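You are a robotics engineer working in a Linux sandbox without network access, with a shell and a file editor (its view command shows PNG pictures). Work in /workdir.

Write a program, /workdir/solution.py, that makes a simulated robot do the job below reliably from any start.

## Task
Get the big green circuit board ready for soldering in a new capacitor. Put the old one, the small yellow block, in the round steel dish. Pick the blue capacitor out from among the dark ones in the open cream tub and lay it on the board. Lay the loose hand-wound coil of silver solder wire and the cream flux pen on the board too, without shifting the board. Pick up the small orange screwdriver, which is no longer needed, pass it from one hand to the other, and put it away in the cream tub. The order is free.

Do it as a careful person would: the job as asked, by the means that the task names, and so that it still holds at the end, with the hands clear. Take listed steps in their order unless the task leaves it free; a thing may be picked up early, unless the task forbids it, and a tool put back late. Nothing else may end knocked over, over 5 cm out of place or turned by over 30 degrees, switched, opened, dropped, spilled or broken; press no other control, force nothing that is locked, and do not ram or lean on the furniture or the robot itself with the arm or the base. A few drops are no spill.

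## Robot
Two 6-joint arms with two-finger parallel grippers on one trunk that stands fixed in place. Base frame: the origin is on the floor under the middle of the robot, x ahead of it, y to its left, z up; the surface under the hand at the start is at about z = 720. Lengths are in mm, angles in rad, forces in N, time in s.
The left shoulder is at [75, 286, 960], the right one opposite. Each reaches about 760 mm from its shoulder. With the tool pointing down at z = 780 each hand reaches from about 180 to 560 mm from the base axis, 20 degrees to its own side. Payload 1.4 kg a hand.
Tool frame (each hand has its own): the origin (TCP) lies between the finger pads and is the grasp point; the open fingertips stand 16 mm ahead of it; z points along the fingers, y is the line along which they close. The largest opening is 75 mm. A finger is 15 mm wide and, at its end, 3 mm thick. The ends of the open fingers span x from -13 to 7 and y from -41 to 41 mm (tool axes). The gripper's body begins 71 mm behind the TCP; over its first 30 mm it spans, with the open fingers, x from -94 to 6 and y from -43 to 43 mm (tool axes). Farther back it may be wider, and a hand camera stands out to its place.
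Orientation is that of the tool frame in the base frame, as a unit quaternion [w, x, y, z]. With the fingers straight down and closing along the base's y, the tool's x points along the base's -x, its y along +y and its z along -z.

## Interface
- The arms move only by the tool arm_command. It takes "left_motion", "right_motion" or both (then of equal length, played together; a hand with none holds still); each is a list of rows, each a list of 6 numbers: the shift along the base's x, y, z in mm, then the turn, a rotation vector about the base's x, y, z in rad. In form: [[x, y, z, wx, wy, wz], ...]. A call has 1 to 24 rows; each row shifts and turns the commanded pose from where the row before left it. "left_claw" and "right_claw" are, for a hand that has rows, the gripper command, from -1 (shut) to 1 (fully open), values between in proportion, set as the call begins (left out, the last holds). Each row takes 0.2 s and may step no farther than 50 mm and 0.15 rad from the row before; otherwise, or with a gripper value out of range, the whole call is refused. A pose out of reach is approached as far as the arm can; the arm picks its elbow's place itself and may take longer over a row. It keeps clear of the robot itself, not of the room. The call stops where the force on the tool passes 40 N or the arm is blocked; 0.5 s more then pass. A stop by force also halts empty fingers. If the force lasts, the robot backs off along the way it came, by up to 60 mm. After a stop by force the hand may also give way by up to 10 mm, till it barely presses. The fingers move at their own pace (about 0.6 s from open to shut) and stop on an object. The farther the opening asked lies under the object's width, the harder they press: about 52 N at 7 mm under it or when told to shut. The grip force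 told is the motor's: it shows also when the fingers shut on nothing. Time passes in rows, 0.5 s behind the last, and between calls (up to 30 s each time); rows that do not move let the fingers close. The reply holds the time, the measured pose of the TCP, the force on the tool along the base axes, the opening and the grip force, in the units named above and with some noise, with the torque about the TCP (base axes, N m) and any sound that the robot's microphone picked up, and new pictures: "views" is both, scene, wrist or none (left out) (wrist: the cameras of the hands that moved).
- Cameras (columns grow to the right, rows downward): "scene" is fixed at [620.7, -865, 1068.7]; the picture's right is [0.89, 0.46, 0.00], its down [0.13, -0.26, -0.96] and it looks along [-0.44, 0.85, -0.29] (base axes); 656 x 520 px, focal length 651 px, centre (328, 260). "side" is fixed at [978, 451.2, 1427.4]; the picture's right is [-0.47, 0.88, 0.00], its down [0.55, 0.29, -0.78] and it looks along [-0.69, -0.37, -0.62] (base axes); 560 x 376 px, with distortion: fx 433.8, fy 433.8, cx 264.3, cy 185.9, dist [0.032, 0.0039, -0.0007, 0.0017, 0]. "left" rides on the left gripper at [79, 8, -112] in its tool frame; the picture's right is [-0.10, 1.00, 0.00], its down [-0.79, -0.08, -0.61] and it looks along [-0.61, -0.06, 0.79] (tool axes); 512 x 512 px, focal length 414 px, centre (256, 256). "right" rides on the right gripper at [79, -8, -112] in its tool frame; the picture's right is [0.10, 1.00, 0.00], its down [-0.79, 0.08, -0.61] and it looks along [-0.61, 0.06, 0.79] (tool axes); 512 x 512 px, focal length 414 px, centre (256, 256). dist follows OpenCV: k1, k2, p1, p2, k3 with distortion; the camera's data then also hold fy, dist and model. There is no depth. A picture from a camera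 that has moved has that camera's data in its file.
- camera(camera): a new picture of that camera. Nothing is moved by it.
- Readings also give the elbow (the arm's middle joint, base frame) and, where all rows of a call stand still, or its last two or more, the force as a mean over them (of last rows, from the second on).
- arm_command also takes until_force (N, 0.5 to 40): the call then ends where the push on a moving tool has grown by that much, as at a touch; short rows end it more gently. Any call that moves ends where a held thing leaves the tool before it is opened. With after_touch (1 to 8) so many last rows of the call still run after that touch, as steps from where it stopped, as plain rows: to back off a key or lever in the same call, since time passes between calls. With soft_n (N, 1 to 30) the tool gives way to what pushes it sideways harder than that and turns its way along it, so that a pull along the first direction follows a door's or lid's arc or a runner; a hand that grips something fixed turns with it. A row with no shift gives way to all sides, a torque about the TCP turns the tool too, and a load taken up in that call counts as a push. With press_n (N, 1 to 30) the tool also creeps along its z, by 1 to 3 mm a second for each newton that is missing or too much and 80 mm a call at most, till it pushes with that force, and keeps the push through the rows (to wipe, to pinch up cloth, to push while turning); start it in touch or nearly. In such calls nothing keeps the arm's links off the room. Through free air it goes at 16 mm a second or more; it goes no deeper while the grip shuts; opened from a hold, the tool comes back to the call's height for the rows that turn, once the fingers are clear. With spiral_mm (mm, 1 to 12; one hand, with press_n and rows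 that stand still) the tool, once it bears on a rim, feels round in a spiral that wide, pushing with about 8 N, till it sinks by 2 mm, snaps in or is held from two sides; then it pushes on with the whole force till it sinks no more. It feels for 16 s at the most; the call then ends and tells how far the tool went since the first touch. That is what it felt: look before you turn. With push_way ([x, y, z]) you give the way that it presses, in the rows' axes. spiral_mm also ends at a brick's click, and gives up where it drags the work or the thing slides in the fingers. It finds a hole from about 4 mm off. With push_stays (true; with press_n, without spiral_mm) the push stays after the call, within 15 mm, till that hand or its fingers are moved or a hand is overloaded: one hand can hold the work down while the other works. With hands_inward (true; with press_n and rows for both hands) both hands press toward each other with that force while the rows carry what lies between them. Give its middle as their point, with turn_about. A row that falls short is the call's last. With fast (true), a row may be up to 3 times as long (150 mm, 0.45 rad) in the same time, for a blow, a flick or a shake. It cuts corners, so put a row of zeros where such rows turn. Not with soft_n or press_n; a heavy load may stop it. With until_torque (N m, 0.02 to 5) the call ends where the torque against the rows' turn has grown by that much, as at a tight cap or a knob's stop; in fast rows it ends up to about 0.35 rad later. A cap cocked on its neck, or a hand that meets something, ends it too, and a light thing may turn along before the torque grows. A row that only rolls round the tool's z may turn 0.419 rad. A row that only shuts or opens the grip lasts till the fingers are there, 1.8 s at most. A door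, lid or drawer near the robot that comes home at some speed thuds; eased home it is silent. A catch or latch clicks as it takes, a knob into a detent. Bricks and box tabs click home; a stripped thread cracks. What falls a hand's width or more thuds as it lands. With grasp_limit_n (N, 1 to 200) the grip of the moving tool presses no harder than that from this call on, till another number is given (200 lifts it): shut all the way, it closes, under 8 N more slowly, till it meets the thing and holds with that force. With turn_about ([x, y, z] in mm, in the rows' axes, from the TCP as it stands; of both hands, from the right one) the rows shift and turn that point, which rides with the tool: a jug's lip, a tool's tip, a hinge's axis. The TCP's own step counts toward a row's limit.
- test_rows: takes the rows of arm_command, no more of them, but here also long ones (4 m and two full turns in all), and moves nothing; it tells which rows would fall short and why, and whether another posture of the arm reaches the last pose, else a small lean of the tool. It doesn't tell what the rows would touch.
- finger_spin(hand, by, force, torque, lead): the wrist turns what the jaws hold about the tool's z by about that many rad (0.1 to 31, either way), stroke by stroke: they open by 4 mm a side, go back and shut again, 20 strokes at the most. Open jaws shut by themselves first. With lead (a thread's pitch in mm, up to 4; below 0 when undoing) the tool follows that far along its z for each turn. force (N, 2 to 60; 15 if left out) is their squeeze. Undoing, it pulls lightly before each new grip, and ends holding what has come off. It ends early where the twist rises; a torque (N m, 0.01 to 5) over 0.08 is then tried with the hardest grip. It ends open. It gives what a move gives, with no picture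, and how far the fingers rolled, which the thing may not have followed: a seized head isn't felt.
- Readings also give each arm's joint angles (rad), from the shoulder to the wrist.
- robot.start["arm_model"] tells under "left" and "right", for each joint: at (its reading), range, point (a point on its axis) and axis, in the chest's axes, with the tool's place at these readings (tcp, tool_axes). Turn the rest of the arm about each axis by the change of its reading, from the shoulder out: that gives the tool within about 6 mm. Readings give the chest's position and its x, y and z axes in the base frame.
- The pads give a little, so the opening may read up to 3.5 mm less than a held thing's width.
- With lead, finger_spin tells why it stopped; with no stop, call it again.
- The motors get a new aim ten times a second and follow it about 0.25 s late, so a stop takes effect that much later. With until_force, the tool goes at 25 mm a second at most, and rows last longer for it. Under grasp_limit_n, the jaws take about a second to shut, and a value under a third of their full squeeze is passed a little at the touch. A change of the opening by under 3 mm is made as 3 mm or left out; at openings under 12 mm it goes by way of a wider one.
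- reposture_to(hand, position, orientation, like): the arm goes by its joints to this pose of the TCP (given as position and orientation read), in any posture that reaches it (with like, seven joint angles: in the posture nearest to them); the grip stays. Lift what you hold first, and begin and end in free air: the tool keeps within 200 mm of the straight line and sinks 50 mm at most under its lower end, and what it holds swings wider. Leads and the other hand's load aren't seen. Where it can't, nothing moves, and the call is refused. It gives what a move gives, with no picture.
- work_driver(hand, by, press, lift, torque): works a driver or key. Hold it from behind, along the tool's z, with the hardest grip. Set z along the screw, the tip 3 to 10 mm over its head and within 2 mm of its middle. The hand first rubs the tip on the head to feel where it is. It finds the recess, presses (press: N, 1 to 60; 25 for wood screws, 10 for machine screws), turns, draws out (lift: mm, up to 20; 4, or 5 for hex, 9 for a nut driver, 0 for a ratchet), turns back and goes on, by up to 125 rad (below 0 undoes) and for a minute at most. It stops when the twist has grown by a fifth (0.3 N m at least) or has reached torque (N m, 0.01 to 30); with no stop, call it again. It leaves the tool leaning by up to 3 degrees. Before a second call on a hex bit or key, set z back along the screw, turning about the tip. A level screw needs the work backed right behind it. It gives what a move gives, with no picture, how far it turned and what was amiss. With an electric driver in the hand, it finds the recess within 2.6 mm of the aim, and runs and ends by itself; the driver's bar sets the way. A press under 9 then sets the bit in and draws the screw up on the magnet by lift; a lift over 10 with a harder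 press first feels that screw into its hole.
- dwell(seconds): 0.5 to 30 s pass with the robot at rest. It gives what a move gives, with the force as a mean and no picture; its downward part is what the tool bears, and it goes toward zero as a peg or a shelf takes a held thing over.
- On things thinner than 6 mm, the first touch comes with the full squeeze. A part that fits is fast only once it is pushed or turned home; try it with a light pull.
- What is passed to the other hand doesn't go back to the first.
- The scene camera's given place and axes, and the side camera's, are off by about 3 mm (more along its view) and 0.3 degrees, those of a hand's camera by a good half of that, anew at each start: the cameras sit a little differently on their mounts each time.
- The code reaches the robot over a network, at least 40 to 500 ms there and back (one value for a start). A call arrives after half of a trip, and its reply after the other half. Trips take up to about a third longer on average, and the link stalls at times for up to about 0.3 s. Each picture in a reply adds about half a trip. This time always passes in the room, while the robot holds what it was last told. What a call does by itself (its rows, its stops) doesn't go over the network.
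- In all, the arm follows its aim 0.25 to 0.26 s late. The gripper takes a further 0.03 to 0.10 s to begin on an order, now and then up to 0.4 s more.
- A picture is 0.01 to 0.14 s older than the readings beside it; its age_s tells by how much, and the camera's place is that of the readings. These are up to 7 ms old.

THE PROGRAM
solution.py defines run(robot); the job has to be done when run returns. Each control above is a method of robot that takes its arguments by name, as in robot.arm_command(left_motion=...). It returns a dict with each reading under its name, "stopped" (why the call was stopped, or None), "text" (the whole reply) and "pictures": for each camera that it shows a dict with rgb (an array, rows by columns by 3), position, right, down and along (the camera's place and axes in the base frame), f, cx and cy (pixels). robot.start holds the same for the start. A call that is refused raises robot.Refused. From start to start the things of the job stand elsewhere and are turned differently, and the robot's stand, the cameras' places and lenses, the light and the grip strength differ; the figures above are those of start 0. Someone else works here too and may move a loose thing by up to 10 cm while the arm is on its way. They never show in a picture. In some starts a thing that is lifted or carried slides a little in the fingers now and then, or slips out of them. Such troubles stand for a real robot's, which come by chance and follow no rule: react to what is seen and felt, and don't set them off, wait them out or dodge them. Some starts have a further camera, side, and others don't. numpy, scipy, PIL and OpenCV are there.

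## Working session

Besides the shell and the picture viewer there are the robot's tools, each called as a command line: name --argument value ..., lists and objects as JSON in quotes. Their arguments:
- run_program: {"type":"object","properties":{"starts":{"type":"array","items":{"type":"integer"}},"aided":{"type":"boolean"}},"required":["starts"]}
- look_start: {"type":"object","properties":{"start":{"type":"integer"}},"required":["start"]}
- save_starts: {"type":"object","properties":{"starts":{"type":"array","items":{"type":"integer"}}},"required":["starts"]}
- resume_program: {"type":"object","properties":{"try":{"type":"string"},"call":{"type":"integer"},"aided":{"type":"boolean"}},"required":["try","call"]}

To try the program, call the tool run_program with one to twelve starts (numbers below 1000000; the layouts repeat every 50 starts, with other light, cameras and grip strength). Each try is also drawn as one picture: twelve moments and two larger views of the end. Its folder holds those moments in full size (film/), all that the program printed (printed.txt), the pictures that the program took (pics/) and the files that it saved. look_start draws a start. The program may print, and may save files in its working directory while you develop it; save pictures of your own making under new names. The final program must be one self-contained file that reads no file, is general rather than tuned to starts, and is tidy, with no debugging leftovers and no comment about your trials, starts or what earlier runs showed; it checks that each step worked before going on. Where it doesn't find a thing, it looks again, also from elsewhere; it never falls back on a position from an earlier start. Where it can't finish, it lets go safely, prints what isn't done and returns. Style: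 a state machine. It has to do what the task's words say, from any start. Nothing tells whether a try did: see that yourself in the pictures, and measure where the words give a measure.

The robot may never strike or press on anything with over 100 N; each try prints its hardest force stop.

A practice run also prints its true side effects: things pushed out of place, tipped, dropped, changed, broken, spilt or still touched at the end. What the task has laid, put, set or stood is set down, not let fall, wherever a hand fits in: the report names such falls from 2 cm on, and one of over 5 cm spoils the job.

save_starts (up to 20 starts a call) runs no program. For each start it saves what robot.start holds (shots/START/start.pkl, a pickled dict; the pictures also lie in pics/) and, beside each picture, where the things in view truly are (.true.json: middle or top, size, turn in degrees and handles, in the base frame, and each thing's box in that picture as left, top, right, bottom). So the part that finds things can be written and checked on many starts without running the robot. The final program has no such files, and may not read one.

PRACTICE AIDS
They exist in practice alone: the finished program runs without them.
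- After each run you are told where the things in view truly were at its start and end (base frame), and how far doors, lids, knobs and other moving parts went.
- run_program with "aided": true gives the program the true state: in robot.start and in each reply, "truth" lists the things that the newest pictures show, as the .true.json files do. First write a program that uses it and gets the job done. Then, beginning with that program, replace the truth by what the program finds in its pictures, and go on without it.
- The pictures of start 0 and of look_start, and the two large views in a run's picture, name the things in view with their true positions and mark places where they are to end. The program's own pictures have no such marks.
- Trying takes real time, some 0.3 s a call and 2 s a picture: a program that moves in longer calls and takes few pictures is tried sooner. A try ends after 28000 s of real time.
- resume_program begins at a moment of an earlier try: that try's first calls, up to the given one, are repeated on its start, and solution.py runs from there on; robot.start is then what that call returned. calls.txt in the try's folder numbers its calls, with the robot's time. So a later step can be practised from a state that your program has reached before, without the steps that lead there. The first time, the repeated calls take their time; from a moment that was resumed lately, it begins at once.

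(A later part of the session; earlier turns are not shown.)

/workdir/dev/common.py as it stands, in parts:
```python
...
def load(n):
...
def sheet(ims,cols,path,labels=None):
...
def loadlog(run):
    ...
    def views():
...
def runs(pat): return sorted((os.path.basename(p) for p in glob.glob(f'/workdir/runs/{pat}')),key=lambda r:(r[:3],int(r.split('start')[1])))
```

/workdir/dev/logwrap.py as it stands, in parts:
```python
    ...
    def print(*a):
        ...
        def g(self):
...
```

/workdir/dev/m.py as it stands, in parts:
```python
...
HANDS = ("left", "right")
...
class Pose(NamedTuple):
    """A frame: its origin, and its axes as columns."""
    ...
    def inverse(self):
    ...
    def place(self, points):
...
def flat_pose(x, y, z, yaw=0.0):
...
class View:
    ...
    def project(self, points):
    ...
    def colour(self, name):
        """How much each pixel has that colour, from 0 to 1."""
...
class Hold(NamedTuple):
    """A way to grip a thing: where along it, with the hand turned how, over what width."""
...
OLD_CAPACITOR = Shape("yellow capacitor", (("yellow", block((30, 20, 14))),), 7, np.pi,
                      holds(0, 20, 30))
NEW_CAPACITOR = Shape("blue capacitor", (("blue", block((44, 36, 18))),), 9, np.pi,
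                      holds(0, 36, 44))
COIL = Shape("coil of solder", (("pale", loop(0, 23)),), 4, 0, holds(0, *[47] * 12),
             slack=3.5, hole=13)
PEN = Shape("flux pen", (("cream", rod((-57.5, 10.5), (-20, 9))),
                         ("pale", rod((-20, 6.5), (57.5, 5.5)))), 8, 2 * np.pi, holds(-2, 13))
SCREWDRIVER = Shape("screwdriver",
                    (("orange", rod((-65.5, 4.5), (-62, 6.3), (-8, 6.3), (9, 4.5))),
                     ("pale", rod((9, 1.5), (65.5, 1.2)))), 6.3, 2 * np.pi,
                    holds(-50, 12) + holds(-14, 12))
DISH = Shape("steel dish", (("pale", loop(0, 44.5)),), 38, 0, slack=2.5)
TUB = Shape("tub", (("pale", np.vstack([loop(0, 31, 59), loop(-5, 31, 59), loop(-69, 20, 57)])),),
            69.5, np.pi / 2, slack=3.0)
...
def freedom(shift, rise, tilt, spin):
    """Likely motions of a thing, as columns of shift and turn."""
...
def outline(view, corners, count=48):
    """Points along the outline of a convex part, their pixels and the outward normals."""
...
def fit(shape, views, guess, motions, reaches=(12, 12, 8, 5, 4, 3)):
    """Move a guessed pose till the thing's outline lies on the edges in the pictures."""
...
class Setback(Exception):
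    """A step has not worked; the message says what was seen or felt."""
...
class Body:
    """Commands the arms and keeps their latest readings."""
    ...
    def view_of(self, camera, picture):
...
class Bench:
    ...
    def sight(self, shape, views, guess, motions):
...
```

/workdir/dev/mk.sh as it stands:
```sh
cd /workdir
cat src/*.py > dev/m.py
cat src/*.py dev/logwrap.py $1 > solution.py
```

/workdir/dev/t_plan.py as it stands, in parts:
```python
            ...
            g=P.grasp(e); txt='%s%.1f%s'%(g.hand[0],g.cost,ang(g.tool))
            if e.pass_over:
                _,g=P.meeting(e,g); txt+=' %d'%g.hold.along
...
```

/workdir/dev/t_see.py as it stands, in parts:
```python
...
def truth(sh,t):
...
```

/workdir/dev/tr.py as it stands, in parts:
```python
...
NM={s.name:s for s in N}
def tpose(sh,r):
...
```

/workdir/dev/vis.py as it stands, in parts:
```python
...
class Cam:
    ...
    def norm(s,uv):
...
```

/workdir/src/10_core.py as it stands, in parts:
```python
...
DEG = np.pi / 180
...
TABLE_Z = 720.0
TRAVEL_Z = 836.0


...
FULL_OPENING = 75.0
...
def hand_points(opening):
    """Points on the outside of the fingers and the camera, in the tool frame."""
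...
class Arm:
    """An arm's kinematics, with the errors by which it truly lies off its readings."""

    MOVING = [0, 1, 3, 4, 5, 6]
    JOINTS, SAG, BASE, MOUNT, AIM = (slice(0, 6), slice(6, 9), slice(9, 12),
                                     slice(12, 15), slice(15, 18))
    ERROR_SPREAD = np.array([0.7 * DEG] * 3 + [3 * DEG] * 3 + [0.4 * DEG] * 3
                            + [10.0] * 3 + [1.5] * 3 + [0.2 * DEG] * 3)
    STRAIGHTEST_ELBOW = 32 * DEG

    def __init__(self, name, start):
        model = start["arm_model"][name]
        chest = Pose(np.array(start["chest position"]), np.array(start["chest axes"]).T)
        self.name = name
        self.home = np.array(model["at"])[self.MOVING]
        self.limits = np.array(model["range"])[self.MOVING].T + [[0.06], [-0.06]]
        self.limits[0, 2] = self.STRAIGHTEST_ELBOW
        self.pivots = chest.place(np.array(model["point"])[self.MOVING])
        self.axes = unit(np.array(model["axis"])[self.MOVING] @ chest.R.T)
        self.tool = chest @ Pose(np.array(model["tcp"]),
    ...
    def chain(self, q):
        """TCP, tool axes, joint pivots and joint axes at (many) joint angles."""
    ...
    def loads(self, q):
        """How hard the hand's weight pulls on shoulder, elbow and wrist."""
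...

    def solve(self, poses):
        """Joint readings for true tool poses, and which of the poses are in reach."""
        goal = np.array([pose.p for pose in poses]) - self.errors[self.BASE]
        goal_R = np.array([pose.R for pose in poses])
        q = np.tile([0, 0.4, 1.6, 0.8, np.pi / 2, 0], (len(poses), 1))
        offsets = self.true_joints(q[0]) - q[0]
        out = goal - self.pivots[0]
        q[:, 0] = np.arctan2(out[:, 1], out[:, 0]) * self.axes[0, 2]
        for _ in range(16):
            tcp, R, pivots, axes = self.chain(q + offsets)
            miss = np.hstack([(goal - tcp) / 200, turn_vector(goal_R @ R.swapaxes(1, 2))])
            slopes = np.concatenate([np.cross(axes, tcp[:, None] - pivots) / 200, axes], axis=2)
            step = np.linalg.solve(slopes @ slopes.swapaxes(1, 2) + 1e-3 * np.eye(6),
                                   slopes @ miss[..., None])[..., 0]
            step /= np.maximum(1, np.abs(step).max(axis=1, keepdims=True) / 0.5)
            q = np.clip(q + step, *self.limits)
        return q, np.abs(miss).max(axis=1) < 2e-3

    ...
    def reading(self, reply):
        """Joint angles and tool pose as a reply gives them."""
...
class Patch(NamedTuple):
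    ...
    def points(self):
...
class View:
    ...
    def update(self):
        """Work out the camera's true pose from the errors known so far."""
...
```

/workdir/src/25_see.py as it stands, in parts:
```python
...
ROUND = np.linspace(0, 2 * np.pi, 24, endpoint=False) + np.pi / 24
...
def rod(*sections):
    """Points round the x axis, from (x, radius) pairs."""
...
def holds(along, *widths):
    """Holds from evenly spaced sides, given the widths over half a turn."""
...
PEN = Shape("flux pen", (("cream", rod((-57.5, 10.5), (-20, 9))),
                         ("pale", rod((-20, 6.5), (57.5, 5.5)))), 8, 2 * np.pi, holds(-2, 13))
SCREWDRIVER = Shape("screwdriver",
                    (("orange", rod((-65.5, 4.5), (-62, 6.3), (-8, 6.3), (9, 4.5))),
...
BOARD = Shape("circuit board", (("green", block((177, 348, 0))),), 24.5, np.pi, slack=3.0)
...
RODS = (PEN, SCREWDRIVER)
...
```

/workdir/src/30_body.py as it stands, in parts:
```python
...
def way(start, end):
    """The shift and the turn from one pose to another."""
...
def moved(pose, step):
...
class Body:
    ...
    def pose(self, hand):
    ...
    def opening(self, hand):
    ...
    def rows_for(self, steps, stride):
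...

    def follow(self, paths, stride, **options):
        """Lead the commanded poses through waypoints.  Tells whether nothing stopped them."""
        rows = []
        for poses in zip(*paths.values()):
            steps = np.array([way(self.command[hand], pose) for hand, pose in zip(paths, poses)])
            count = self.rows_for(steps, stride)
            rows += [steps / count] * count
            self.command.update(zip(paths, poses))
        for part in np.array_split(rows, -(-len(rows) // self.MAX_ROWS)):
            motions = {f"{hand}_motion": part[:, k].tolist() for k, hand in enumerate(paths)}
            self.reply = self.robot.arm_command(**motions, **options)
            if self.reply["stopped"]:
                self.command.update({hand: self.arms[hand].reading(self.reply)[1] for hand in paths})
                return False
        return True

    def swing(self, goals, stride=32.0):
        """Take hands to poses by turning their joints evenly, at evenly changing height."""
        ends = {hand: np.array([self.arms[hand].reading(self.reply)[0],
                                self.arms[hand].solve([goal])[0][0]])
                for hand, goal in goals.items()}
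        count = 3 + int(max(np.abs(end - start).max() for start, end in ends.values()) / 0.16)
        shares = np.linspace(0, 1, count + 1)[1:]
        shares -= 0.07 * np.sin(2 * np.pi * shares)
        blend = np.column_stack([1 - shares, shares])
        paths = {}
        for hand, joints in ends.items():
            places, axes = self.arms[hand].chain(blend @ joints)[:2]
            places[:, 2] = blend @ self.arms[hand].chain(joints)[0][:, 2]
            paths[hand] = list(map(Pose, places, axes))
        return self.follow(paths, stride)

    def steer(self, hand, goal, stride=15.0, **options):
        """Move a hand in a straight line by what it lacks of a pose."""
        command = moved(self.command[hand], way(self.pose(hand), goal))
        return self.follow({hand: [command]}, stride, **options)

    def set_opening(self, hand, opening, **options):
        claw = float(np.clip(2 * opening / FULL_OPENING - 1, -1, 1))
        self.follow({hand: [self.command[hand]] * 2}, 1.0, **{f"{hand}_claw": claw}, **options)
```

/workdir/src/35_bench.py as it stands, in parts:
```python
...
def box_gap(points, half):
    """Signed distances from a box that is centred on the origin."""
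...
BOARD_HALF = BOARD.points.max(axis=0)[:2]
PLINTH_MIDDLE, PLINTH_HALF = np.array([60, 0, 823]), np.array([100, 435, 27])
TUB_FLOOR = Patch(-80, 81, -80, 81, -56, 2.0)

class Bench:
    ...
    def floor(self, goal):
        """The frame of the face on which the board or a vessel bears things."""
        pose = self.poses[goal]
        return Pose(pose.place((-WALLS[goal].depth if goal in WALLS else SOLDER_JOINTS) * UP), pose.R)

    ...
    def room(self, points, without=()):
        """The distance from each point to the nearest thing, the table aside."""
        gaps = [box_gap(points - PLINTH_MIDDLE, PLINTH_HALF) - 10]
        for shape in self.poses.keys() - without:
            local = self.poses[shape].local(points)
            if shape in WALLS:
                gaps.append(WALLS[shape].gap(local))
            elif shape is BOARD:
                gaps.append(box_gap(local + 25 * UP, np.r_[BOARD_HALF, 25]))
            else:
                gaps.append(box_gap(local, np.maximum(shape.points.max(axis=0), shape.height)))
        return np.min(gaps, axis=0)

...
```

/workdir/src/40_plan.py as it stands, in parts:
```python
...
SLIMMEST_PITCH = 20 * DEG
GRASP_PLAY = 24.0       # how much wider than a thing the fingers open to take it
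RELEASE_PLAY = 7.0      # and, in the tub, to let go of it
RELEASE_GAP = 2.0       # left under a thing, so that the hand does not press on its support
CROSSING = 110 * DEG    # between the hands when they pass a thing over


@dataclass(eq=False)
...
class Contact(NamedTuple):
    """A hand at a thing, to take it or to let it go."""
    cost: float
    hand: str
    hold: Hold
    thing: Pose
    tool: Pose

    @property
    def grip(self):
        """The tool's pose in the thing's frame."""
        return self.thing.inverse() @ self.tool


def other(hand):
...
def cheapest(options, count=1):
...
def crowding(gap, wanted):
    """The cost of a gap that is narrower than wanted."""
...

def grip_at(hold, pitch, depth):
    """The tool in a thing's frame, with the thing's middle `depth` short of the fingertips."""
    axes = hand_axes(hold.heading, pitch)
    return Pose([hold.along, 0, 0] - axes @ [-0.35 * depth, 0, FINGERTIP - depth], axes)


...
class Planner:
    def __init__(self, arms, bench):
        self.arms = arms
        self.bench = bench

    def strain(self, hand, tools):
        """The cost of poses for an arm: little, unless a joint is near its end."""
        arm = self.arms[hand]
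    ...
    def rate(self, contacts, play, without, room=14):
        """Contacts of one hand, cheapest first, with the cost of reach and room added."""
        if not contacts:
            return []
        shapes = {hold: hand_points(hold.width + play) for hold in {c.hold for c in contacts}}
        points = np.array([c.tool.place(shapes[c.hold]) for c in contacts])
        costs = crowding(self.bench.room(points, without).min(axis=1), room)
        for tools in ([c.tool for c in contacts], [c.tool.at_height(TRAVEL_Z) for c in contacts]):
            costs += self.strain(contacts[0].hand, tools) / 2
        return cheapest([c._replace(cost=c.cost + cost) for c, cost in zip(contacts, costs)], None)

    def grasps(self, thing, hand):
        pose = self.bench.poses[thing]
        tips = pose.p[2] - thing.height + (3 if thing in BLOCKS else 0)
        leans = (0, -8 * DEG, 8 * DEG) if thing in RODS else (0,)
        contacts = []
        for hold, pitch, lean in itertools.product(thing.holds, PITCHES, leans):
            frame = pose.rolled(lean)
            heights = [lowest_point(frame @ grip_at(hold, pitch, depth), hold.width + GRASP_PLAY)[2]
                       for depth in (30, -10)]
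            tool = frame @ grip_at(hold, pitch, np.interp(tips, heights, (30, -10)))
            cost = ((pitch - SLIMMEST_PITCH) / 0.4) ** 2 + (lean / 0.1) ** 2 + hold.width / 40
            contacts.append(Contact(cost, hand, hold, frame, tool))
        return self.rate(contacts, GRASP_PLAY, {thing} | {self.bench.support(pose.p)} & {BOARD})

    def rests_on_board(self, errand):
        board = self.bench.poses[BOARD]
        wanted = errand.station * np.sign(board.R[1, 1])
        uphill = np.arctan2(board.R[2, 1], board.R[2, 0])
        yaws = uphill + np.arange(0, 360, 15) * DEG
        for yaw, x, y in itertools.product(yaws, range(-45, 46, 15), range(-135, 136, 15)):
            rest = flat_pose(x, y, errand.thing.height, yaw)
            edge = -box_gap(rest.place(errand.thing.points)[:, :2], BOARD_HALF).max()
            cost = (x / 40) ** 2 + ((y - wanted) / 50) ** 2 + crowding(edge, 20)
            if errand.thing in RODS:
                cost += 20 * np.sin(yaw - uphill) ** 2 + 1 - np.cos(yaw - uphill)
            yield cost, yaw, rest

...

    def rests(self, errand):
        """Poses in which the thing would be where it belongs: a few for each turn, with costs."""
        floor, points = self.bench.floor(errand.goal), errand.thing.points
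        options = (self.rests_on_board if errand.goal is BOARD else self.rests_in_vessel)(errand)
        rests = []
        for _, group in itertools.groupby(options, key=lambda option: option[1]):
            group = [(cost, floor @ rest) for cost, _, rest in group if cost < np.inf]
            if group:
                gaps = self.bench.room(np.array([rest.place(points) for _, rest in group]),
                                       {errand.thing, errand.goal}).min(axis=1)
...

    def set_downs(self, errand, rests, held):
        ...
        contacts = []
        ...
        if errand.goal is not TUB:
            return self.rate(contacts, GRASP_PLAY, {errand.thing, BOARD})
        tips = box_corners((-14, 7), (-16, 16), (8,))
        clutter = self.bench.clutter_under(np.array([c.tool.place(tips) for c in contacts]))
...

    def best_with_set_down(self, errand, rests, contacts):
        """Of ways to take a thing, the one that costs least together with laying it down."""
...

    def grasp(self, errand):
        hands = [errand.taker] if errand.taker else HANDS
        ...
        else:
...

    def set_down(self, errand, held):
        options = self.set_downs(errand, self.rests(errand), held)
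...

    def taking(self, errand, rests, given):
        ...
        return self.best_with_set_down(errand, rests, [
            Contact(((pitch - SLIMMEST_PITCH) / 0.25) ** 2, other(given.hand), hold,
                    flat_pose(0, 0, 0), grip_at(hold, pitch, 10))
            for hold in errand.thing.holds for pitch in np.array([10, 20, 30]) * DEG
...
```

```bash
cd /workdir; mkdir -p dev/old && cp -r src dev/old/src_010 && python - <<'E'
import re
p='src/10_core.py'; s=open(p).read()
s=s.replace('''TRAVEL_Z = 836.0
''','''TRAVEL_Z = 836.0        # at which the hands pass over everything on the bench
TRUNK_FRONT = 172.0     # the x that the hands stay ahead of
''')
s=s.replace('''    STRAIGHTEST_ELBOW = 32 * DEG
''','''    STRAIGHTEST_ELBOW = 32 * DEG
    FRICTION = np.array([0.2, 0.14, 0.32, 0.28, 0.3, 0.32]) * DEG
    LOADED_FRICTION = np.array([0, 0.42, 0, 0, 0, 0]) * DEG
''')
s=s.replace('''    def solve(self, poses):''','''    def trail(self, q, step):
        """The shift and turn by which the joints' friction holds the tool back on a step."""
        tcp, _, pivots, axes = self.chain(q)
        slopes = np.hstack([np.cross(axes, tcp - pivots), axes]).T
        senses = np.tanh(np.linalg.pinv(slopes) @ step / (0.3 * DEG))
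        return slopes @ (senses * (self.FRICTION + self.LOADED_FRICTION * self.loads(q)[0]))

    def solve(self, poses):''')
open(p,'w').write(s)

p='src/30_body.py'; s=open(p).read()
a=s.index('    def follow(self'); 
s=s[:a]+'''    def follow(self, paths, stride, **options):
        """Lead the commanded poses through waypoints.  Tells whether nothing stopped them."""
        rows = []
        for poses in zip(*paths.values()):
            steps = np.array([way(self.command[hand], pose) for hand, pose in zip(paths, poses)])
            count = self.rows_for(steps, stride)
            rows += [steps / count] * count
            self.command.update(zip(paths, poses))
        for part in np.array_split(rows, -(-len(rows) // self.MAX_ROWS)):
            motions = {f"{hand}_motion": part[:, k].tolist() for k, hand in enumerate(paths)}
            self.reply = self.robot.arm_command(**motions, **options)
            if self.reply["stopped"]:
                break
        for hand in paths:
            read = self.arms[hand].reading(self.reply)[1]
            if self.hindrance() or self.rows_for(way(read, self.command[hand]), 30) > 1:
                self.command[hand] = read
        return not self.reply["stopped"]

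    def hindrance(self):
        """What kept the last move from its end, if anything."""
        short = "out of reach" in self.reply["text"]
        return self.reply["stopped"] or ("the arm does not reach there" if short else None)

    def swing(self, goals, stride=32.0):
        """Take hands to poses by turning their joints evenly, at evenly changing height."""
        ends = {hand: np.array([self.arms[hand].reading(self.reply)[0],
                                self.arms[hand].solve([goal])[0][0]])
                for hand, goal in goals.items()}
        count = 3 + int(max(np.abs(end - start).max() for start, end in ends.values()) / 0.16)
        shares = np.linspace(0, 1, count + 1)[1:]
        shares -= 0.07 * np.sin(2 * np.pi * shares)
        blend = np.column_stack([1 - shares, shares])
        paths = {}
        for hand, joints in ends.items():
            places, axes = self.arms[hand].chain(blend @ joints)[:2]
            places[:, 2] = blend @ self.arms[hand].chain(joints)[0][:, 2]
            rear = np.min(axes[:, 0] @ hand_points(self.opening(hand)).T, axis=1)
            places[:, 0] = np.maximum(places[:, 0], TRUNK_FRONT + 10 - rear)
            paths[hand] = list(map(Pose, places, axes))
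        return self.follow(paths, stride)

    def steer(self, hand, goal, stride=12.0, **options):
        """Move a hand to a pose in a straight line.  The command first takes up the joints'
        friction, and a part of what the hand ends up missing is made good in the next moves."""
        joints, read = self.arms[hand].reading(self.reply)
        step = way(self.pose(hand), goal)
        trail = self.arms[hand].trail(joints, step)
        free = self.follow({hand: [moved(read, trail), moved(read, trail + step)]}, stride, **options)
        if not self.hindrance():
            self.command[hand] = moved(self.command[hand], 0.3 * way(goal, self.pose(hand)))
        return free

    def set_opening(self, hand, opening):
        claw = float(np.clip(2 * opening / FULL_OPENING - 1, -1, 1))
        self.follow({hand: [self.command[hand]] * 2}, 1.0, **{f"{hand}_claw": claw})


'''
open(p,'w').write(s)

p='src/35_bench.py'; s=open(p).read()
s=s.replace('''PLINTH_MIDDLE, PLINTH_HALF = np.array([60, 0, 823]), np.array([100, 435, 27])
''','')
s=s.replace("gaps = [box_gap(points - PLINTH_MIDDLE, PLINTH_HALF) - 10]","gaps = [points[..., 0] - TRUNK_FRONT]")
open(p,'w').write(s)
E
cd dev; python - <<'E'
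from common import *
for n in range(36):
    t=load(n)[1]; g=lambda k:'(%4d %4d %4d)'%(*t[k]['centre'][:2],t[k]['yaw']) if k in t else None
    print(n,'pen',g('flux pen'),'scr',g('orange screwdriver'),'tub',g('open parts tub'),'board',g('green circuit board'),'dish',g('steel dish'))
E
```

```text
0 pen ( 205 -319   99) scr ( 342 -389   18) tub ( 275 -102 -178) board ( 289  226  172) dish ( 497 -177   11)
1 pen ( 418 -329   32) scr ( 345 -400    6) tub ( 299  -97  -98) board ( 344  243    9) dish ( 545 -259  -91)
2 pen ( 336 -308   82) scr ( 467 -509 -140) tub ( 389 -120  165) board ( 419  241  180) dish ( 610 -224  108)
3 pen ( 297 -429  -62) scr ( 400 -281   45) tub ( 366 -101 -101) board ( 328  234 -163) dish ( 559 -238  -10)
4 pen ( 381 -348   64) scr ( 263 -329   49) tub ( 315  -15  119) board ( 364  359  167) dish ( 563 -214  155)
5 pen ( 331 -263  -37) scr ( 339 -430   51) tub ( 286 -113  176) board ( 286  228    0) dish ( 528 -146   85)
6 pen ( 346 -276  -98) scr ( 392 -417 -117) tub ( 371   14 -157) board ( 323  342   -6) dish ( 548 -192   46)
7 pen ( 388 -287  180) scr ( 277 -374  -62) tub ( 325  -88  -77) board ( 375  223   -1) dish ( 555 -220 -155)
8 pen ( 239 -225 -155) scr ( 275 -311 -175) tub ( 283  -62 -111) board ( 302  402   -6) dish ( 509 -136  -23)
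9 pen ( 324 -308  169) scr ( 382 -421  127) tub ( 321 -138 -109) board ( 354  239  170) dish ( 563 -170   35)
10 pen ( 378 -303  150) scr ( 357 -380  175) tub ( 366   16  -82) board ( 378  324 -172) dish ( 546 -166   29)
11 pen ( 352 -287 -152) scr ( 489 -378  -69) tub ( 407  -24   85) board ( 399  329   18) dish ( 614 -104  -77)
12 pen ( 406 -371   95) scr ( 420 -520 -138) tub ( 340  -95  102) board ( 372  201    0) dish ( 563 -230   74)
13 pen ( 248 -304  -34) scr ( 330 -420 -122) tub ( 278 -122   89) board ( 324  355 -175) dish ( 501 -238   64)
14 pen ( 318 -322  -94) scr ( 476 -417  -16) tub ( 392  -85   99) board ( 433  234   -3) dish ( 614 -204  -77)
15 pen ( 280 -228   70) scr ( 449 -299   79) tub ( 388   -6   -2) board ( 365  337 -169) dish ( 551 -160   13)
16 pen ( 367 -224 -117) scr ( 341 -376  -44) tub ( 373  -35   -5) board ( 325  354 -180) dish ( 564 -154  -77)
17 pen ( 275 -312 -103) scr ( 428 -382   83) tub ( 330 -109   95) board ( 316  248   -4) dish ( 573 -232    4)
18 pen ( 282 -233 -177) scr ( 322 -428  -41) tub ( 347  -68    5) board ( 349  306   12) dish ( 547 -174 -109)
19 pen ( 285 -264  -98) scr ( 366 -427  -98) tub ( 351  -56  161) board ( 328  285  179) dish ( 549 -186  117)
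20 pen ( 309 -281  100) scr ( 380 -427  -39) tub ( 289  -43   45) board ( 263  325 -175) dish ( 507 -252  -75)
21 pen ( 315 -270  -53) scr ( 216 -363  -96) tub ( 325  -89   -3) board ( 331  207 -177) dish ( 512 -221  -33)
22 pen ( 330 -304  126) scr ( 450 -377  150) tub ( 393  -25  -88) board ( 374  289    6) dish ( 614 -104  -77)
23 pen ( 362 -274 -171) scr ( 302 -364  137) tub ( 315  -56  102) board ( 263  332  177) dish ( 518 -169   91)
24 pen ( 339 -345  173) scr ( 528 -339   84) tub ( 343 -139   -3) board ( 417  176   11) dish ( 614 -204  -77)
25 pen ( 333 -267  -77) scr ( 436 -341  -45) tub ( 382  -40  174) board ( 343  362   10) dish ( 570 -172   91)
26 pen ( 298 -274  149) scr ( 340 -410 -161) tub ( 299 -104    5) board ( 330  310  167) dish ( 566 -190   78)
27 pen ( 283 -249  141) scr ( 261 -396  123) tub ( 336  -91  -97) board ( 342  227  -16) dish ( 568 -188    8)
28 pen ( 322 -227   59) scr ( 405 -415    1) tub ( 370  -30  -90) board ( 327  286  -11) dish ( 553 -142  -88)
29 pen ( 270 -336 -147) scr ( 425 -386    2) tub ( 370  -80  -90) board ( 336  234   15) dish ( 537 -206   89)
30 pen ( 233 -338   89) scr ( 328 -448  -70) tub ( 296  -99  -87) board ( 339  221  174) dish ( 557 -226   45)
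31 pen ( 286 -267  161) scr ( 453 -493   89) tub ( 319  -88 -164) board ( 356  295  166) dish ( 551 -248   65)
32 pen ( 388 -242   94) scr ( 294 -443   91) tub ( 318  -60   83) board ( 331  277   19) dish ( 575 -207   82)
33 pen ( 292 -255 -146) scr ( 310 -340    7) tub ( 352  -14 -157) board ( 300  298  176) dish ( 564 -104  -77)
34 pen ( 311 -248  100) scr ( 393 -346 -168) tub ( 371  -72  178) board ( 321  260  179) dish ( 556 -197  -85)
35 pen ( 313 -364 -128) scr ( 435 -436 -135) tub ( 352  -66 -103) board ( 340  245  177) dish ( 573 -224 -170)
```

```bash
cd /workdir; python - <<'E'
p='src/25_see.py'; s=open(p).read()
s=s.replace('''                         ("pale", rod((-20, 6.5), (57.5, 5.5)))), 8, 2 * np.pi, holds(-2, 13))''','''                         ("pale", rod((-20, 6.5), (57.5, 5.5)))), 8, 2 * np.pi,
            holds(-38, 19) + holds(-2, 13) + holds(34, 12))''')
open(p,'w').write(s)

p='src/35_bench.py'; s=open(p).read()
s=s.replace('''        """The frame of the face on which the board or a vessel bears things."""
''','''        """The frame of the face on which the board, a vessel or (None) the table bears things."""
        if goal is None:
            return flat_pose(0, 0, self.level)
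''')
open(p,'w').write(s)

p='src/40_plan.py'; s=open(p).read()
s=s.replace('''RELEASE_PLAY = 7.0      # and, in the tub, to let go of it
RELEASE_GAP = 2.0 ''','''RELEASE_PLAY = 9.0      # and to let go of it
RELEASE_GAP = 3.0 ''')
s=s.replace('''CROSSING = 110 * DEG    # between the hands when they pass a thing over
''','''CROSSING = 110 * DEG    # between the hands when they pass a thing over
PASSING_COST = 3.0      # of passing over a thing that need not be
''')
s=s.replace('''    tool: Pose

    @property
    def grip''','''    tool: Pose
    passing: bool = False   # whether the thing is to go on to the other hand

    @property
    def grip''')
s=s.replace('''        self.bench = bench

    def strain''','''        self.bench = bench
        self.shunned = []   # tool poses at which a step has failed

    def strain''')
s=s.replace('''        costs = crowding(self.bench.room(points, without).min(axis=1), room)
''','''        costs = (crowding(self.bench.room(points, without).min(axis=1), room)
                 + 2 * crowding(points[..., 0].min(axis=1) - TRUNK_FRONT + 6, 25))
        for tool in self.shunned:
            apart = np.array([way(tool, c.tool) for c in contacts]) / np.repeat([20, 0.3], 3)
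            costs += 3 * np.exp(-np.sum(apart ** 2, axis=1))
''')
s=s.replace('''        leans = (0, -8 * DEG, 8 * DEG) if thing in RODS else (0,)
''','''        leans = np.array([0, -8, 8, -15, 15] if thing in RODS else [0]) * DEG
''')
s=s.replace('''            cost = ((pitch - SLIMMEST_PITCH) / 0.4) ** 2 + (lean / 0.1) ** 2 + hold.width / 40
''','''            cost = ((pitch - SLIMMEST_PITCH) / 0.4) ** 2 + (lean / 0.1) ** 2 + hold_cost(hold)
''')
s=s.replace('''def grip_at(hold''','''def hold_cost(hold):
    return hold.width / 40 + (hold.along / 30) ** 2


def grip_at(hold''')
s=s.replace('''    def rests(self, errand):''','''    @staticmethod
    def rests_on_table(errand):
        for yaw, x, y in itertools.product(ROUND, range(280, 401, 30), range(-540, 541, 30)):
            cost = ((x - 330) / 100) ** 2 + ((abs(y) - 380) / 150) ** 2
            yield cost, yaw, flat_pose(x, y, errand.thing.height, yaw)

    def rests(self, errand):''')
s=s.replace('''        options = (self.rests_on_board if errand.goal is BOARD else self.rests_in_vessel)(errand)
''','''        options = {BOARD: self.rests_on_board,
                   None: self.rests_on_table}.get(errand.goal, self.rests_in_vessel)(errand)
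''')
s=s.replace('''            return self.rate(contacts, GRASP_PLAY, {errand.thing, BOARD})
''','''            return self.rate(contacts, RELEASE_PLAY, {errand.thing} | {errand.goal} & {BOARD})
''')
a=s.index('    def grasp(self, errand):'); b=s.index('    def set_down(self, errand, held)')
s=s[:a]+'''    def best_with_passing(self, errand, rests, grasps):
        """Of ways to take a rod, the one that costs least together with the other hand's part."""
        firsts = {(grasp.hand, grasp.hold): grasp for grasp in reversed(cheapest(grasps, None))}
        return cheapest(grasp._replace(cost=grasp.cost + PASSING_COST + taking.cost, passing=True)
                        for grasp in cheapest(firsts.values(), 6)
                        for taking in self.taking(errand, rests, grasp))

    def grasp(self, errand):
        """How to take the thing.  Once it has been passed over, it stays with the second hand."""
        grasps = [grasp for hand in HANDS for grasp in self.grasps(errand.thing, hand)]
        rests, best = self.rests(errand), []
        if errand.taker or not errand.pass_over:
            best = self.best_with_set_down(errand, rests, [grasp for grasp in grasps
                                                           if errand.taker in (None, grasp.hand)])
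        settled = best and (errand.taker or best[0].cost < 2 * PASSING_COST)
        if errand.thing in RODS and not settled:
            best = cheapest(best + self.best_with_passing(errand, rests, grasps))
        if not best:
            raise Setback("no hand can take it and bring it to its place")
        return best[0]

'''+s[b:]
s=s.replace('''            Contact(((pitch - SLIMMEST_PITCH) / 0.25) ** 2, other(given.hand), hold,
                    flat_pose(0, 0, 0), grip_at(hold, pitch, 10))''','''            Contact(((pitch - SLIMMEST_PITCH) / 0.25) ** 2 + hold_cost(hold), other(given.hand),
                    hold, flat_pose(0, 0, 0), grip_at(hold, pitch, 10))''')
open(p,'w').write(s)
p='src/35_bench.py'; s=open(p).read()
s=s.replace("gaps = [points[..., 0] - TRUNK_FRONT]","gaps = [np.full(points.shape[:-1], np.inf)]")
open(p,'w').write(s)
E
sh dev/mk.sh; cd dev; sed -i 's/if e.pass_over:/if g.passing:/; s/txt=.%s%.1f%s.%(g.hand\[0\],g.cost,ang(g.tool))/txt="%s%.1f%s@%d"%(g.hand[0],g.cost,ang(g.tool),g.hold.along)/' t_plan.py; (python t_plan.py 0 18 flu > o1.txt &  python t_plan.py 18 36 flu > o2.txt; wait; cat o1.txt o2.txt)
```

```text
0 r9.2[-81 10 -8]@-2>1.4[14 88 11][56 5 10] 16s
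1 r1.3[32 20 0]@-2>1.0[ -1 -92 11][74 25 0] 2s
2 r2.7[-98 35 0]@-2>1.0[-1 88 11][65 30 0] 8s
3 r3.4[-62 25 0]@-2>3.0[ 1 92 11][82 20 0] 10s
4 r5.1[64 40 0]@-2>4.0[ 1 107 11][52 35 0] 31s
5 r1.7[-37 10 0]@-2>1.0[ -1 -92 11][65 15 0] 1s
6 r2.6[-98 25 0]@-2>1.4[-16 -92 11][59 30 0] 6s
7 r3.3[ 0 20 0]@-2>3.0[ 1 -88 11][64 25 0] 11s
8 l11.1[-155 30 8]@-2>1.1[ -1 -92 11][60 35 10] 11s
9 r3.3[-11 30 0]@-38>1.0[-16 56 11][55 25 0] 5s
10 r2.7[-30 40 0]@-2>1.6[ 14 103 11][73 35 0] 5s
11 r5.6[28 40 0]@-2>4.2[-29 -58 11][83 45 0] 19s
12 r1.9[95 10 0]@-2>1.0[ -1 -92 11][65 15 0] 4s
13 r12.4[-34 -10 0]@34 -2>5.3[-1 89 15][-110 15 0] 21s
14 r1.8[-94 20 0]@-2>1.2[-16 -92 11][62 25 0] 5s
15 l2.9[-110 25 0]@34>1.0[ 15 121 11][76 20 0] 9s
16 r2.4[63 40 0]@-2>1.3[14 88 11][65 35 0] 3s
17 r1.6[-103 10 0]@-2>1.0[ -1 -92 11][61 15 0] 3s
18 l9.6[-177 0 15]@-2>1.0[ -1 -92 11][77 5 0] 21s
19 r1.5[82 30 0]@-2>1.0[-1 88 11][64 25 0] 2s
20 r3.1[-80 25 0]@34>1.1[ 15 121 11][70 20 0] 7s
21 r3.4[-53 20 0]@-2>3.0[ 1 92 11][68 15 0] 4s
22 r3.6[-54 25 0]@-2>3.3[-14 -88 11][71 30 0] 11s
23 r2.4[ 9 35 0]@-2>1.6[-31 88 11][62 30 0] 3s
24 r3.4[-7 20 0]@-2>3.0[ 1 -88 11][76 25 0] 7s
25 l3.6[-77 30 0]@-38>1.2[ -16 -109 11][75 35 0] 16s
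26 r8.8[-31 35 0]@-38>1.8[-16 71 11][52 30 0] 31s
27 r5.3[-39 0 0]@-2>4.1[ -14 -103 11][49 5 0] 5s
28 r1.3[59 20 0]@-2>1.0[ -1 -92 11][54 25 0] 3s
29 r8.3[33 10 8]@-38>4.1[ 1 -70 11][ 79 15 -10] 17s
30 r1.4[-91 20 0]@-2>1.0[-1 88 11][59 15 0] 2s
31 r11.0[-19 10 0]@-38 -2>4.9[-1 89 15][51 5 0] 34s
32 r1.4[94 25 0]@-2>1.0[ -1 -92 11][84 30 0] 3s
33 r7.6[34 30 8]@-38>1.8[-1 71 11][61 25 0] 16s
34 r1.5[-80 25 0]@-2>1.0[-1 88 11][64 20 0] 3s
35 r1.4[52 25 0]@-2>1.0[-1 88 11][62 20 0] 3s
```

```bash
cd /workdir; sed -i 's/cost += 20 \* np.sin(yaw - uphill) \*\* 2 + 1 - np.cos(yaw - uphill)/cost += 8 * np.sin(yaw - uphill) ** 2/' src/40_plan.py; sh dev/mk.sh; cd dev; cat > replay.py <<'E'
from tr import *
def states(run,only=None):
    """each state of a run: its record, a bench as it was, the views taken in it, the truth"""
    L=loadlog(run); b=Body(type('R',(),{'start':L[0][2]})); out=[]; truth={}
    final=[k for n,k,r in L if n=='state'][-1]
    for h in HANDS: b.arms[h].errors=final['errors'][h]
    b.camera_errors=dict(final['cams']); call=0
    for n,k,r in L:
        if n=='state':
            B=Bench(); B.level=k['level']; B.poses={NM[s]:Pose(*p) for s,p in k['poses'].items()}
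            S=type('S',(),dict(k,bench=B,views=[],thing=NM.get(k['thing']),call=call,body=b,run=run))
            for c in ('plan','held'):
                if k[c]: setattr(S,c,Contact(k[c]['cost'],k[c]['hand'],Hold(*k[c]['hold']),Pose(*k[c]['thing']),Pose(*k[c]['tool'])))
            out.append(S)
            if len(out)==1: r=L[0][2]
        elif n not in('print','fit','start'): call+=1
        if not out: continue
        if 'left_position' in r: b.reply=r
        for sh in N:
            T,tilt=tpose(sh,r)
            if T: truth[sh]=T
        if only is None or out[-1].name in only:
          for c,p in r.get('pictures',{}).items():
            v=b.view_of(c,p); v.name=c; v.truth=dict(truth); v.call=call; out[-1].views.append(v)
    return out
def draw(view,shape,pose,size=170,colour=None):
    im=view.rgb.copy() if colour is None else np.dstack([view.colour(colour)*255]*3).astype(np.uint8)
    im[view.free==0]=im[view.free==0]//2+np.array([60,0,60],np.uint8)
    px=view.project(pose.place(shape.points)); c=(px.min(0)+px.max(0))/2; h=max(np.ptp(px,axis=0).max()*0.8,30); s=size/h
    im=cv2.warpAffine(im,np.array([[s,0,size-s*c[0]],[0,s,size-s*c[1]]]),(2*size,2*size))
    for _,corners in shape.parts:
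        for p in outline(view,pose.place(corners),24)[1]: cv2.circle(im,tuple(np.round((p-c)*s+size).astype(int).tolist()),1,(255,0,0),-1)
    return im
GOAL={OLD_CAPACITOR:DISH,COIL:BOARD,NEW_CAPACITOR:BOARD,PEN:BOARD,SCREWDRIVER:TUB}
E
cat > t_c.py <<'E'
from replay import *
for run in runs(sys.argv[1]):
    out={'aim':[],'goal':[],'hand':[],'check':[],'rev':[]}
    for S in states(run,('aim','carry','check','review')):
        B=S.bench; sh=S.thing
        def t(sh,V,P=None,mo=freedom(6,1,0,.15)):
            s=B.sight(sh,V,B.poses[sh],mo) if P is None else fit(sh,V,P,mo)
            return '%s %.2f %.1f d%2.0f'%(sh.name[:3],s.agreement,s.amount,np.linalg.norm(s.pose.p-(P or B.poses[sh]).p))
        if not S.views: continue
        if S.name=='aim': out['aim'].append(t(sh,S.views[:1]))
        if S.name=='check': out['check'].append(t(sh,S.views[:1]))
        if S.name=='carry':
            out['goal'].append(t(GOAL[sh],S.views[:1])); v=S.views[0]
            R=v.tool.R; mo=np.zeros((6,3)); mo[:3,0]=R[:,0]*6; mo[:3,1]=R[:,2]*3; mo[3:,2]=R[:,1]*.1
            out['hand'].append(t(sh,[v],v.tool@S.held.grip.inverse(),mo))
        if S.name=='review': out['rev']=[t(sh,S.views) for sh in GOAL]
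    for k,v in out.items(): print(run[9:],'%5s'%k,' | '.join(v))
E
python t_c.py '010*' | sort -k2,2 -s
```

```text
0   aim yel 1.00 1.0 d 4 | coi 0.98 1.0 d 2 | blu 0.85 0.9 d 5 | scr 0.92 0.9 d 2
2   aim yel 1.00 1.0 d 1 | yel 1.00 1.0 d 1 | coi 1.00 1.0 d 6 | blu 0.68 0.7 d 4 | flu 0.70 0.6 d 4 | scr 0.98 0.4 d 3
3   aim yel 1.00 1.0 d 2 | yel 1.00 1.0 d 3 | coi 1.00 1.0 d 3 | blu 1.00 1.0 d 2 | flu 0.78 0.6 d 2 | scr 0.94 0.9 d 2
4   aim yel 0.00 0.0 d 0 | yel 1.00 1.0 d 3 | coi 1.00 1.0 d 5 | blu 1.00 1.0 d 4 | flu 0.84 0.7 d 2 | scr 0.95 0.9 d 2
5   aim yel 1.00 1.0 d 2 | coi 0.98 1.0 d 4 | blu 1.00 1.0 d 4 | flu 0.58 0.6 d 7 | scr 0.66 0.3 d 1
7   aim yel 1.00 1.0 d 1 | coi 0.96 1.0 d 5 | blu 1.00 1.0 d 3 | flu 0.87 0.8 d 2 | scr 0.86 0.9 d 2
8   aim yel 1.00 1.0 d 3 | coi 0.96 1.0 d 3 | blu 0.74 0.7 d10 | scr 0.00 0.0 d 0 | scr 0.96 0.7 d 1
9   aim yel 1.00 1.0 d 1 | coi 0.98 1.0 d 2 | blu 0.72 0.7 d 4 | flu 0.76 0.7 d 4 | scr 0.72 0.5 d 4
0   rev yel 0.63 1.7 d 8 | coi 0.68 5.2 d 1 | blu 0.53 6.3 d 1 | flu 0.46 2.6 d 5 | scr 0.60 1.9 d 3
2   rev yel 0.43 2.5 d 5 | coi 0.57 3.4 d 6 | blu 0.68 4.5 d13 | flu 0.45 3.7 d 2 | scr 0.48 1.4 d 3
3   rev yel 0.44 2.9 d 6 | coi 0.60 3.4 d 4 | blu 0.68 4.5 d 3 | flu 0.42 3.6 d 1 | scr 0.35 0.4 d 4
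4   rev yel 0.40 2.2 d 4 | coi 0.70 4.9 d 6 | blu 0.63 5.0 d 2 | flu 0.37 3.0 d 2 | scr 0.62 2.9 d 8
5   rev yel 0.47 3.8 d 9 | coi 0.40 1.8 d 7 | blu 0.81 5.3 d 5 | flu 0.48 3.9 d 6 | scr 0.45 1.5 d 6
7   rev yel 0.65 4.9 d 9 | coi 0.42 2.3 d 8 | blu 0.81 5.7 d 5 | flu 0.44 3.2 d 2 | scr 0.40 1.0 d 6
8   rev yel 0.58 4.2 d 3 | coi 0.42 2.9 d 4 | blu 0.79 5.4 d 2 | flu 0.39 2.0 d 4 | scr 0.51 1.8 d 4
9   rev yel 0.55 4.4 d11 | coi 0.74 4.3 d 5 | blu 0.75 4.6 d 3 | flu 0.55 3.7 d 3 | scr 0.53 2.0 d 9
0  goal ste 1.00 0.9 d 2 | cir 0.82 0.4 d 3 | cir 0.00 0.0 d 0 | tub 0.31 0.1 d 0
2  goal ste 0.95 0.7 d 2 | cir 0.70 0.4 d 3 | cir 0.00 0.0 d 0 | cir 0.89 0.5 d 2 | tub 0.54 0.2 d 2
3  goal ste 0.95 0.8 d 1 | cir 0.78 0.4 d 2 | cir 0.00 0.0 d 0 | cir 0.90 0.5 d 4 | cir 0.87 0.4 d 6 | tub 0.68 0.3 d 3 | tub 0.67 0.3 d 4
4  goal ste 1.00 0.8 d 2 | cir 0.00 0.0 d 0 | cir 0.84 0.3 d 1 | cir 0.86 0.5 d 6 | cir 0.93 0.6 d 9 | cir 0.77 0.5 d 7 | cir 0.93 0.6 d 9 | tub 0.48 0.4 d 5
5  goal ste 0.92 0.6 d 2 | ste 0.92 0.6 d 3 | cir 0.84 0.3 d 2 | cir 0.73 0.3 d13 | cir 0.40 0.1 d 6 | tub 0.59 0.2 d 7
7  goal ste 1.00 0.8 d 1 | cir 0.70 0.3 d 7 | cir 0.77 0.4 d 2 | cir 0.96 0.4 d 4 | cir 0.92 0.4 d 4 | tub 0.87 0.2 d 6 | tub 0.82 0.2 d 6
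8  goal ste 1.00 0.8 d 3 | cir 0.60 0.3 d 3 | cir 0.89 0.4 d 2 | tub 0.72 0.2 d 6
9  goal ste 0.92 0.8 d 1 | ste 0.98 0.8 d 2 | cir 0.69 0.4 d 3 | cir 0.83 0.3 d 2 | cir 0.85 0.5 d 5 | cir 0.85 0.4 d 6 | cir 0.91 0.5 d 6 | cir 0.75 0.4 d 6 | tub 0.61 0.2 d 2
0  hand yel 0.82 0.3 d 3 | coi 0.78 0.5 d 1 | blu 1.00 0.5 d 1 | scr 0.28 0.0 d 3
2  hand yel 0.91 0.4 d 4 | coi 0.64 0.4 d 1 | blu 1.00 0.5 d 2 | flu 0.81 0.2 d 6 | scr 0.15 0.1 d 2
3  hand yel 0.80 0.3 d 3 | coi 0.71 0.5 d 0 | blu 0.95 0.4 d 3 | flu 0.80 0.4 d 4 | flu 0.88 0.4 d 3 | scr 0.74 0.2 d 4 | scr 0.80 0.3 d 4
4  hand yel 0.75 0.3 d 2 | coi 0.84 0.6 d 5 | blu 1.00 0.5 d 1 | flu 0.90 0.2 d 1 | flu 0.85 0.2 d 2 | flu 0.85 0.2 d 7 | flu 0.89 0.3 d 2 | scr 0.71 0.2 d 1
5  hand yel 0.93 0.3 d 2 | yel 0.87 0.3 d 2 | coi 0.80 0.6 d 2 | blu 0.90 0.4 d 1 | flu 0.52 0.2 d 4 | scr 0.43 0.2 d31
7  hand yel 0.94 0.4 d 0 | coi 0.77 0.5 d 1 | blu 1.00 0.5 d 2 | flu 0.93 0.3 d 4 | flu 0.89 0.3 d 6 | scr 0.55 0.3 d 4 | scr 0.61 0.3 d 2
8  hand yel 0.94 0.3 d 2 | coi 0.73 0.5 d 3 | blu 0.97 0.6 d 3 | scr 0.64 0.4 d 8
9  hand yel 0.93 0.3 d 2 | yel 0.88 0.3 d 3 | coi 0.94 0.7 d 4 | blu 0.81 0.4 d 1 | flu 0.56 0.2 d 9 | flu 0.60 0.2 d 1 | flu 0.64 0.2 d 4 | flu 0.55 0.2 d 5 | scr 0.60 0.3 d 4
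0 check yel 0.60 0.6 d 8 | coi 0.94 0.9 d 3 | blu 1.00 1.0 d 3 | scr 0.91 0.1 d 2
2 check yel 0.50 0.5 d 7 | coi 0.87 0.9 d 5 | blu 0.65 0.6 d 9 | flu 0.65 0.6 d 3 | scr 0.82 0.6 d 4
3 check yel 0.64 0.6 d10 | coi 0.89 0.9 d 2 | blu 0.98 1.0 d 8 | flu 0.66 0.6 d 4 | scr 0.92 0.1 d 3
4 check yel 0.48 0.5 d 3 | coi 0.79 0.8 d 4 | blu 0.98 1.0 d 3 | flu 0.67 0.5 d 1 | scr 0.29 0.2 d11
5 check yel 0.68 0.7 d12 | coi 0.57 0.6 d 8 | blu 1.00 1.0 d 6 | flu 0.82 0.7 d 9 | scr 0.73 0.5 d 4
7 check yel 0.72 0.7 d10 | coi 0.64 0.7 d 3 | blu 0.98 1.0 d 4 | flu 0.74 0.7 d 3 | scr 0.34 0.2 d17
8 check yel 0.58 0.6 d 4 | coi 0.70 0.7 d 4 | blu 0.98 1.0 d 4 | scr 0.60 0.2 d 6
9 check yel 0.64 0.6 d 9 | coi 0.94 0.9 d 2 | blu 1.00 1.0 d 3 | flu 0.60 0.4 d 3 | scr 0.63 0.2 d15
```

```bash
cd /workdir/dev; cat > t_d.py <<'E'
from replay import *
ims=[];lab=[]
for run in runs(sys.argv[1]):
    for S in states(run,(sys.argv[2],)):
        if S.views and S.thing.name[:3]==sys.argv[3]:
            v=S.views[0]; sh=S.thing
            if S.name=='carry':
                R=v.tool.R; mo=np.zeros((6,3)); mo[:3,0]=R[:,0]*6; mo[:3,1]=R[:,2]*3; mo[3:,2]=R[:,1]*.1
                s=fit(sh,[v],v.tool@S.held.grip.inverse(),mo)
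            else: s=S.bench.sight(sh,[v],S.bench.poses[sh],freedom(6,1,0,.15))
            ims.append(draw(v,sh,s.pose,int(sys.argv[4]) if len(sys.argv)>4 else 150)); lab.append('%s %.2f %.1f'%(run[9:],s.agreement,s.amount)); break
sheet(ims[:12],4,'a.png',lab)
E
python t_d.py '010*' check yel 110; cp a.png b.png;  python t_d.py '010*' check scr
```

```text
(no output)
```

View /workdir/dev/b.png

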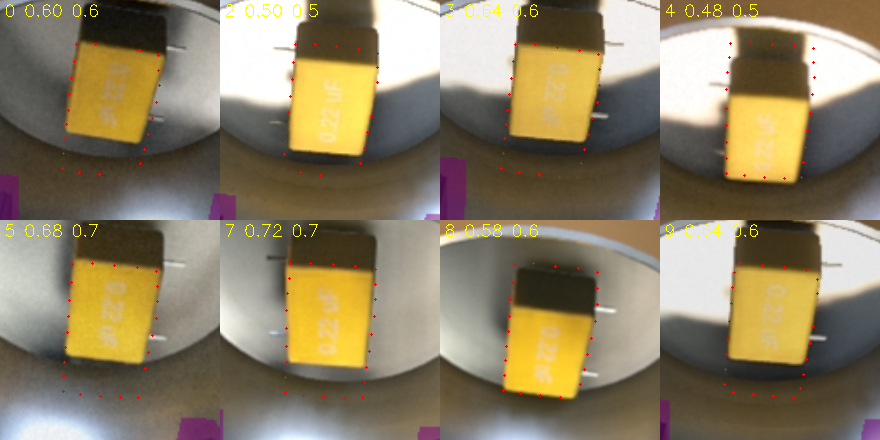

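View /workdir/dev/a.png

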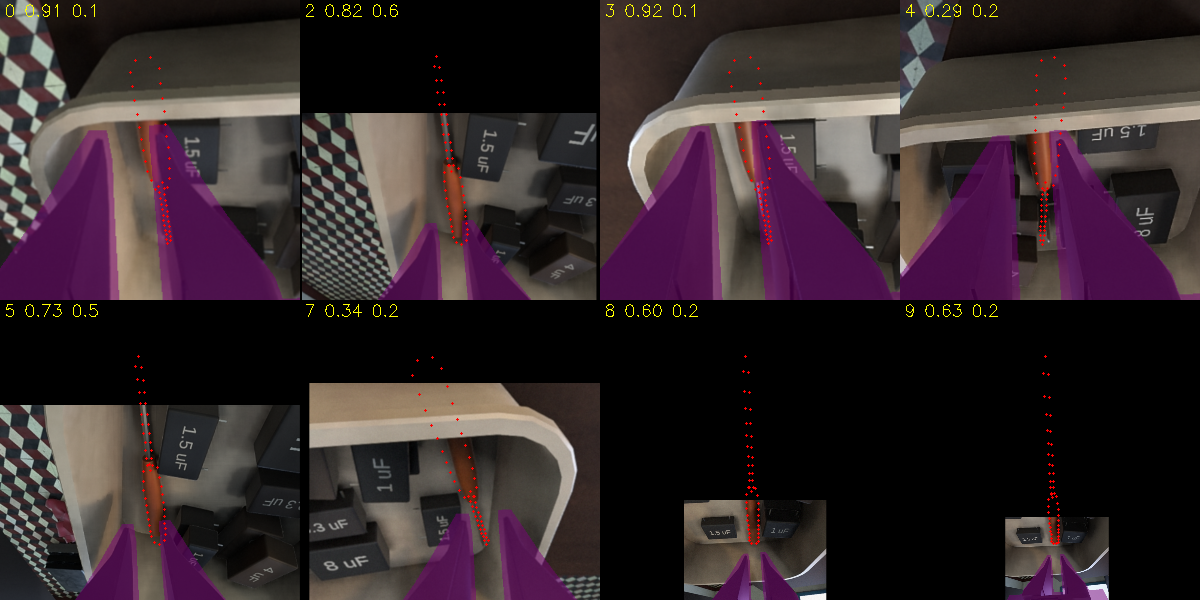

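```bash
cd /workdir/dev; cat > t_e.py <<'E'
from replay import *
ims=[];lab=[]
for run in runs(sys.argv[1]):
    got=set()
    for S in states(run,('carry','pass_over')):
        if S.views and S.thing in RODS and (S.name,S.thing) not in got:
            got.add((S.name,S.thing)); v=next(v for v in S.views if v.name==S.held.hand); sh=S.thing
            P=v.tool@S.held.grip.inverse(); im=v.rgb.copy()
            cv2.drawContours(im,cv2.findContours(v.free,cv2.RETR_LIST,1)[0],-1,(255,0,255),1)
            for _,corners in sh.parts:
                for p in outline(v,P.place(corners),32)[1]: cv2.circle(im,tuple(np.round(p).astype(int).tolist()),2,(0,255,255),-1)
            ims.append(im[:360,170:340]); lab.append('%s %s'%(run[9:],S.name[:4]))
sheet(ims[:16],8,'a.png',lab)
E
python t_e.py '010*'
```

```text
(no output)
```

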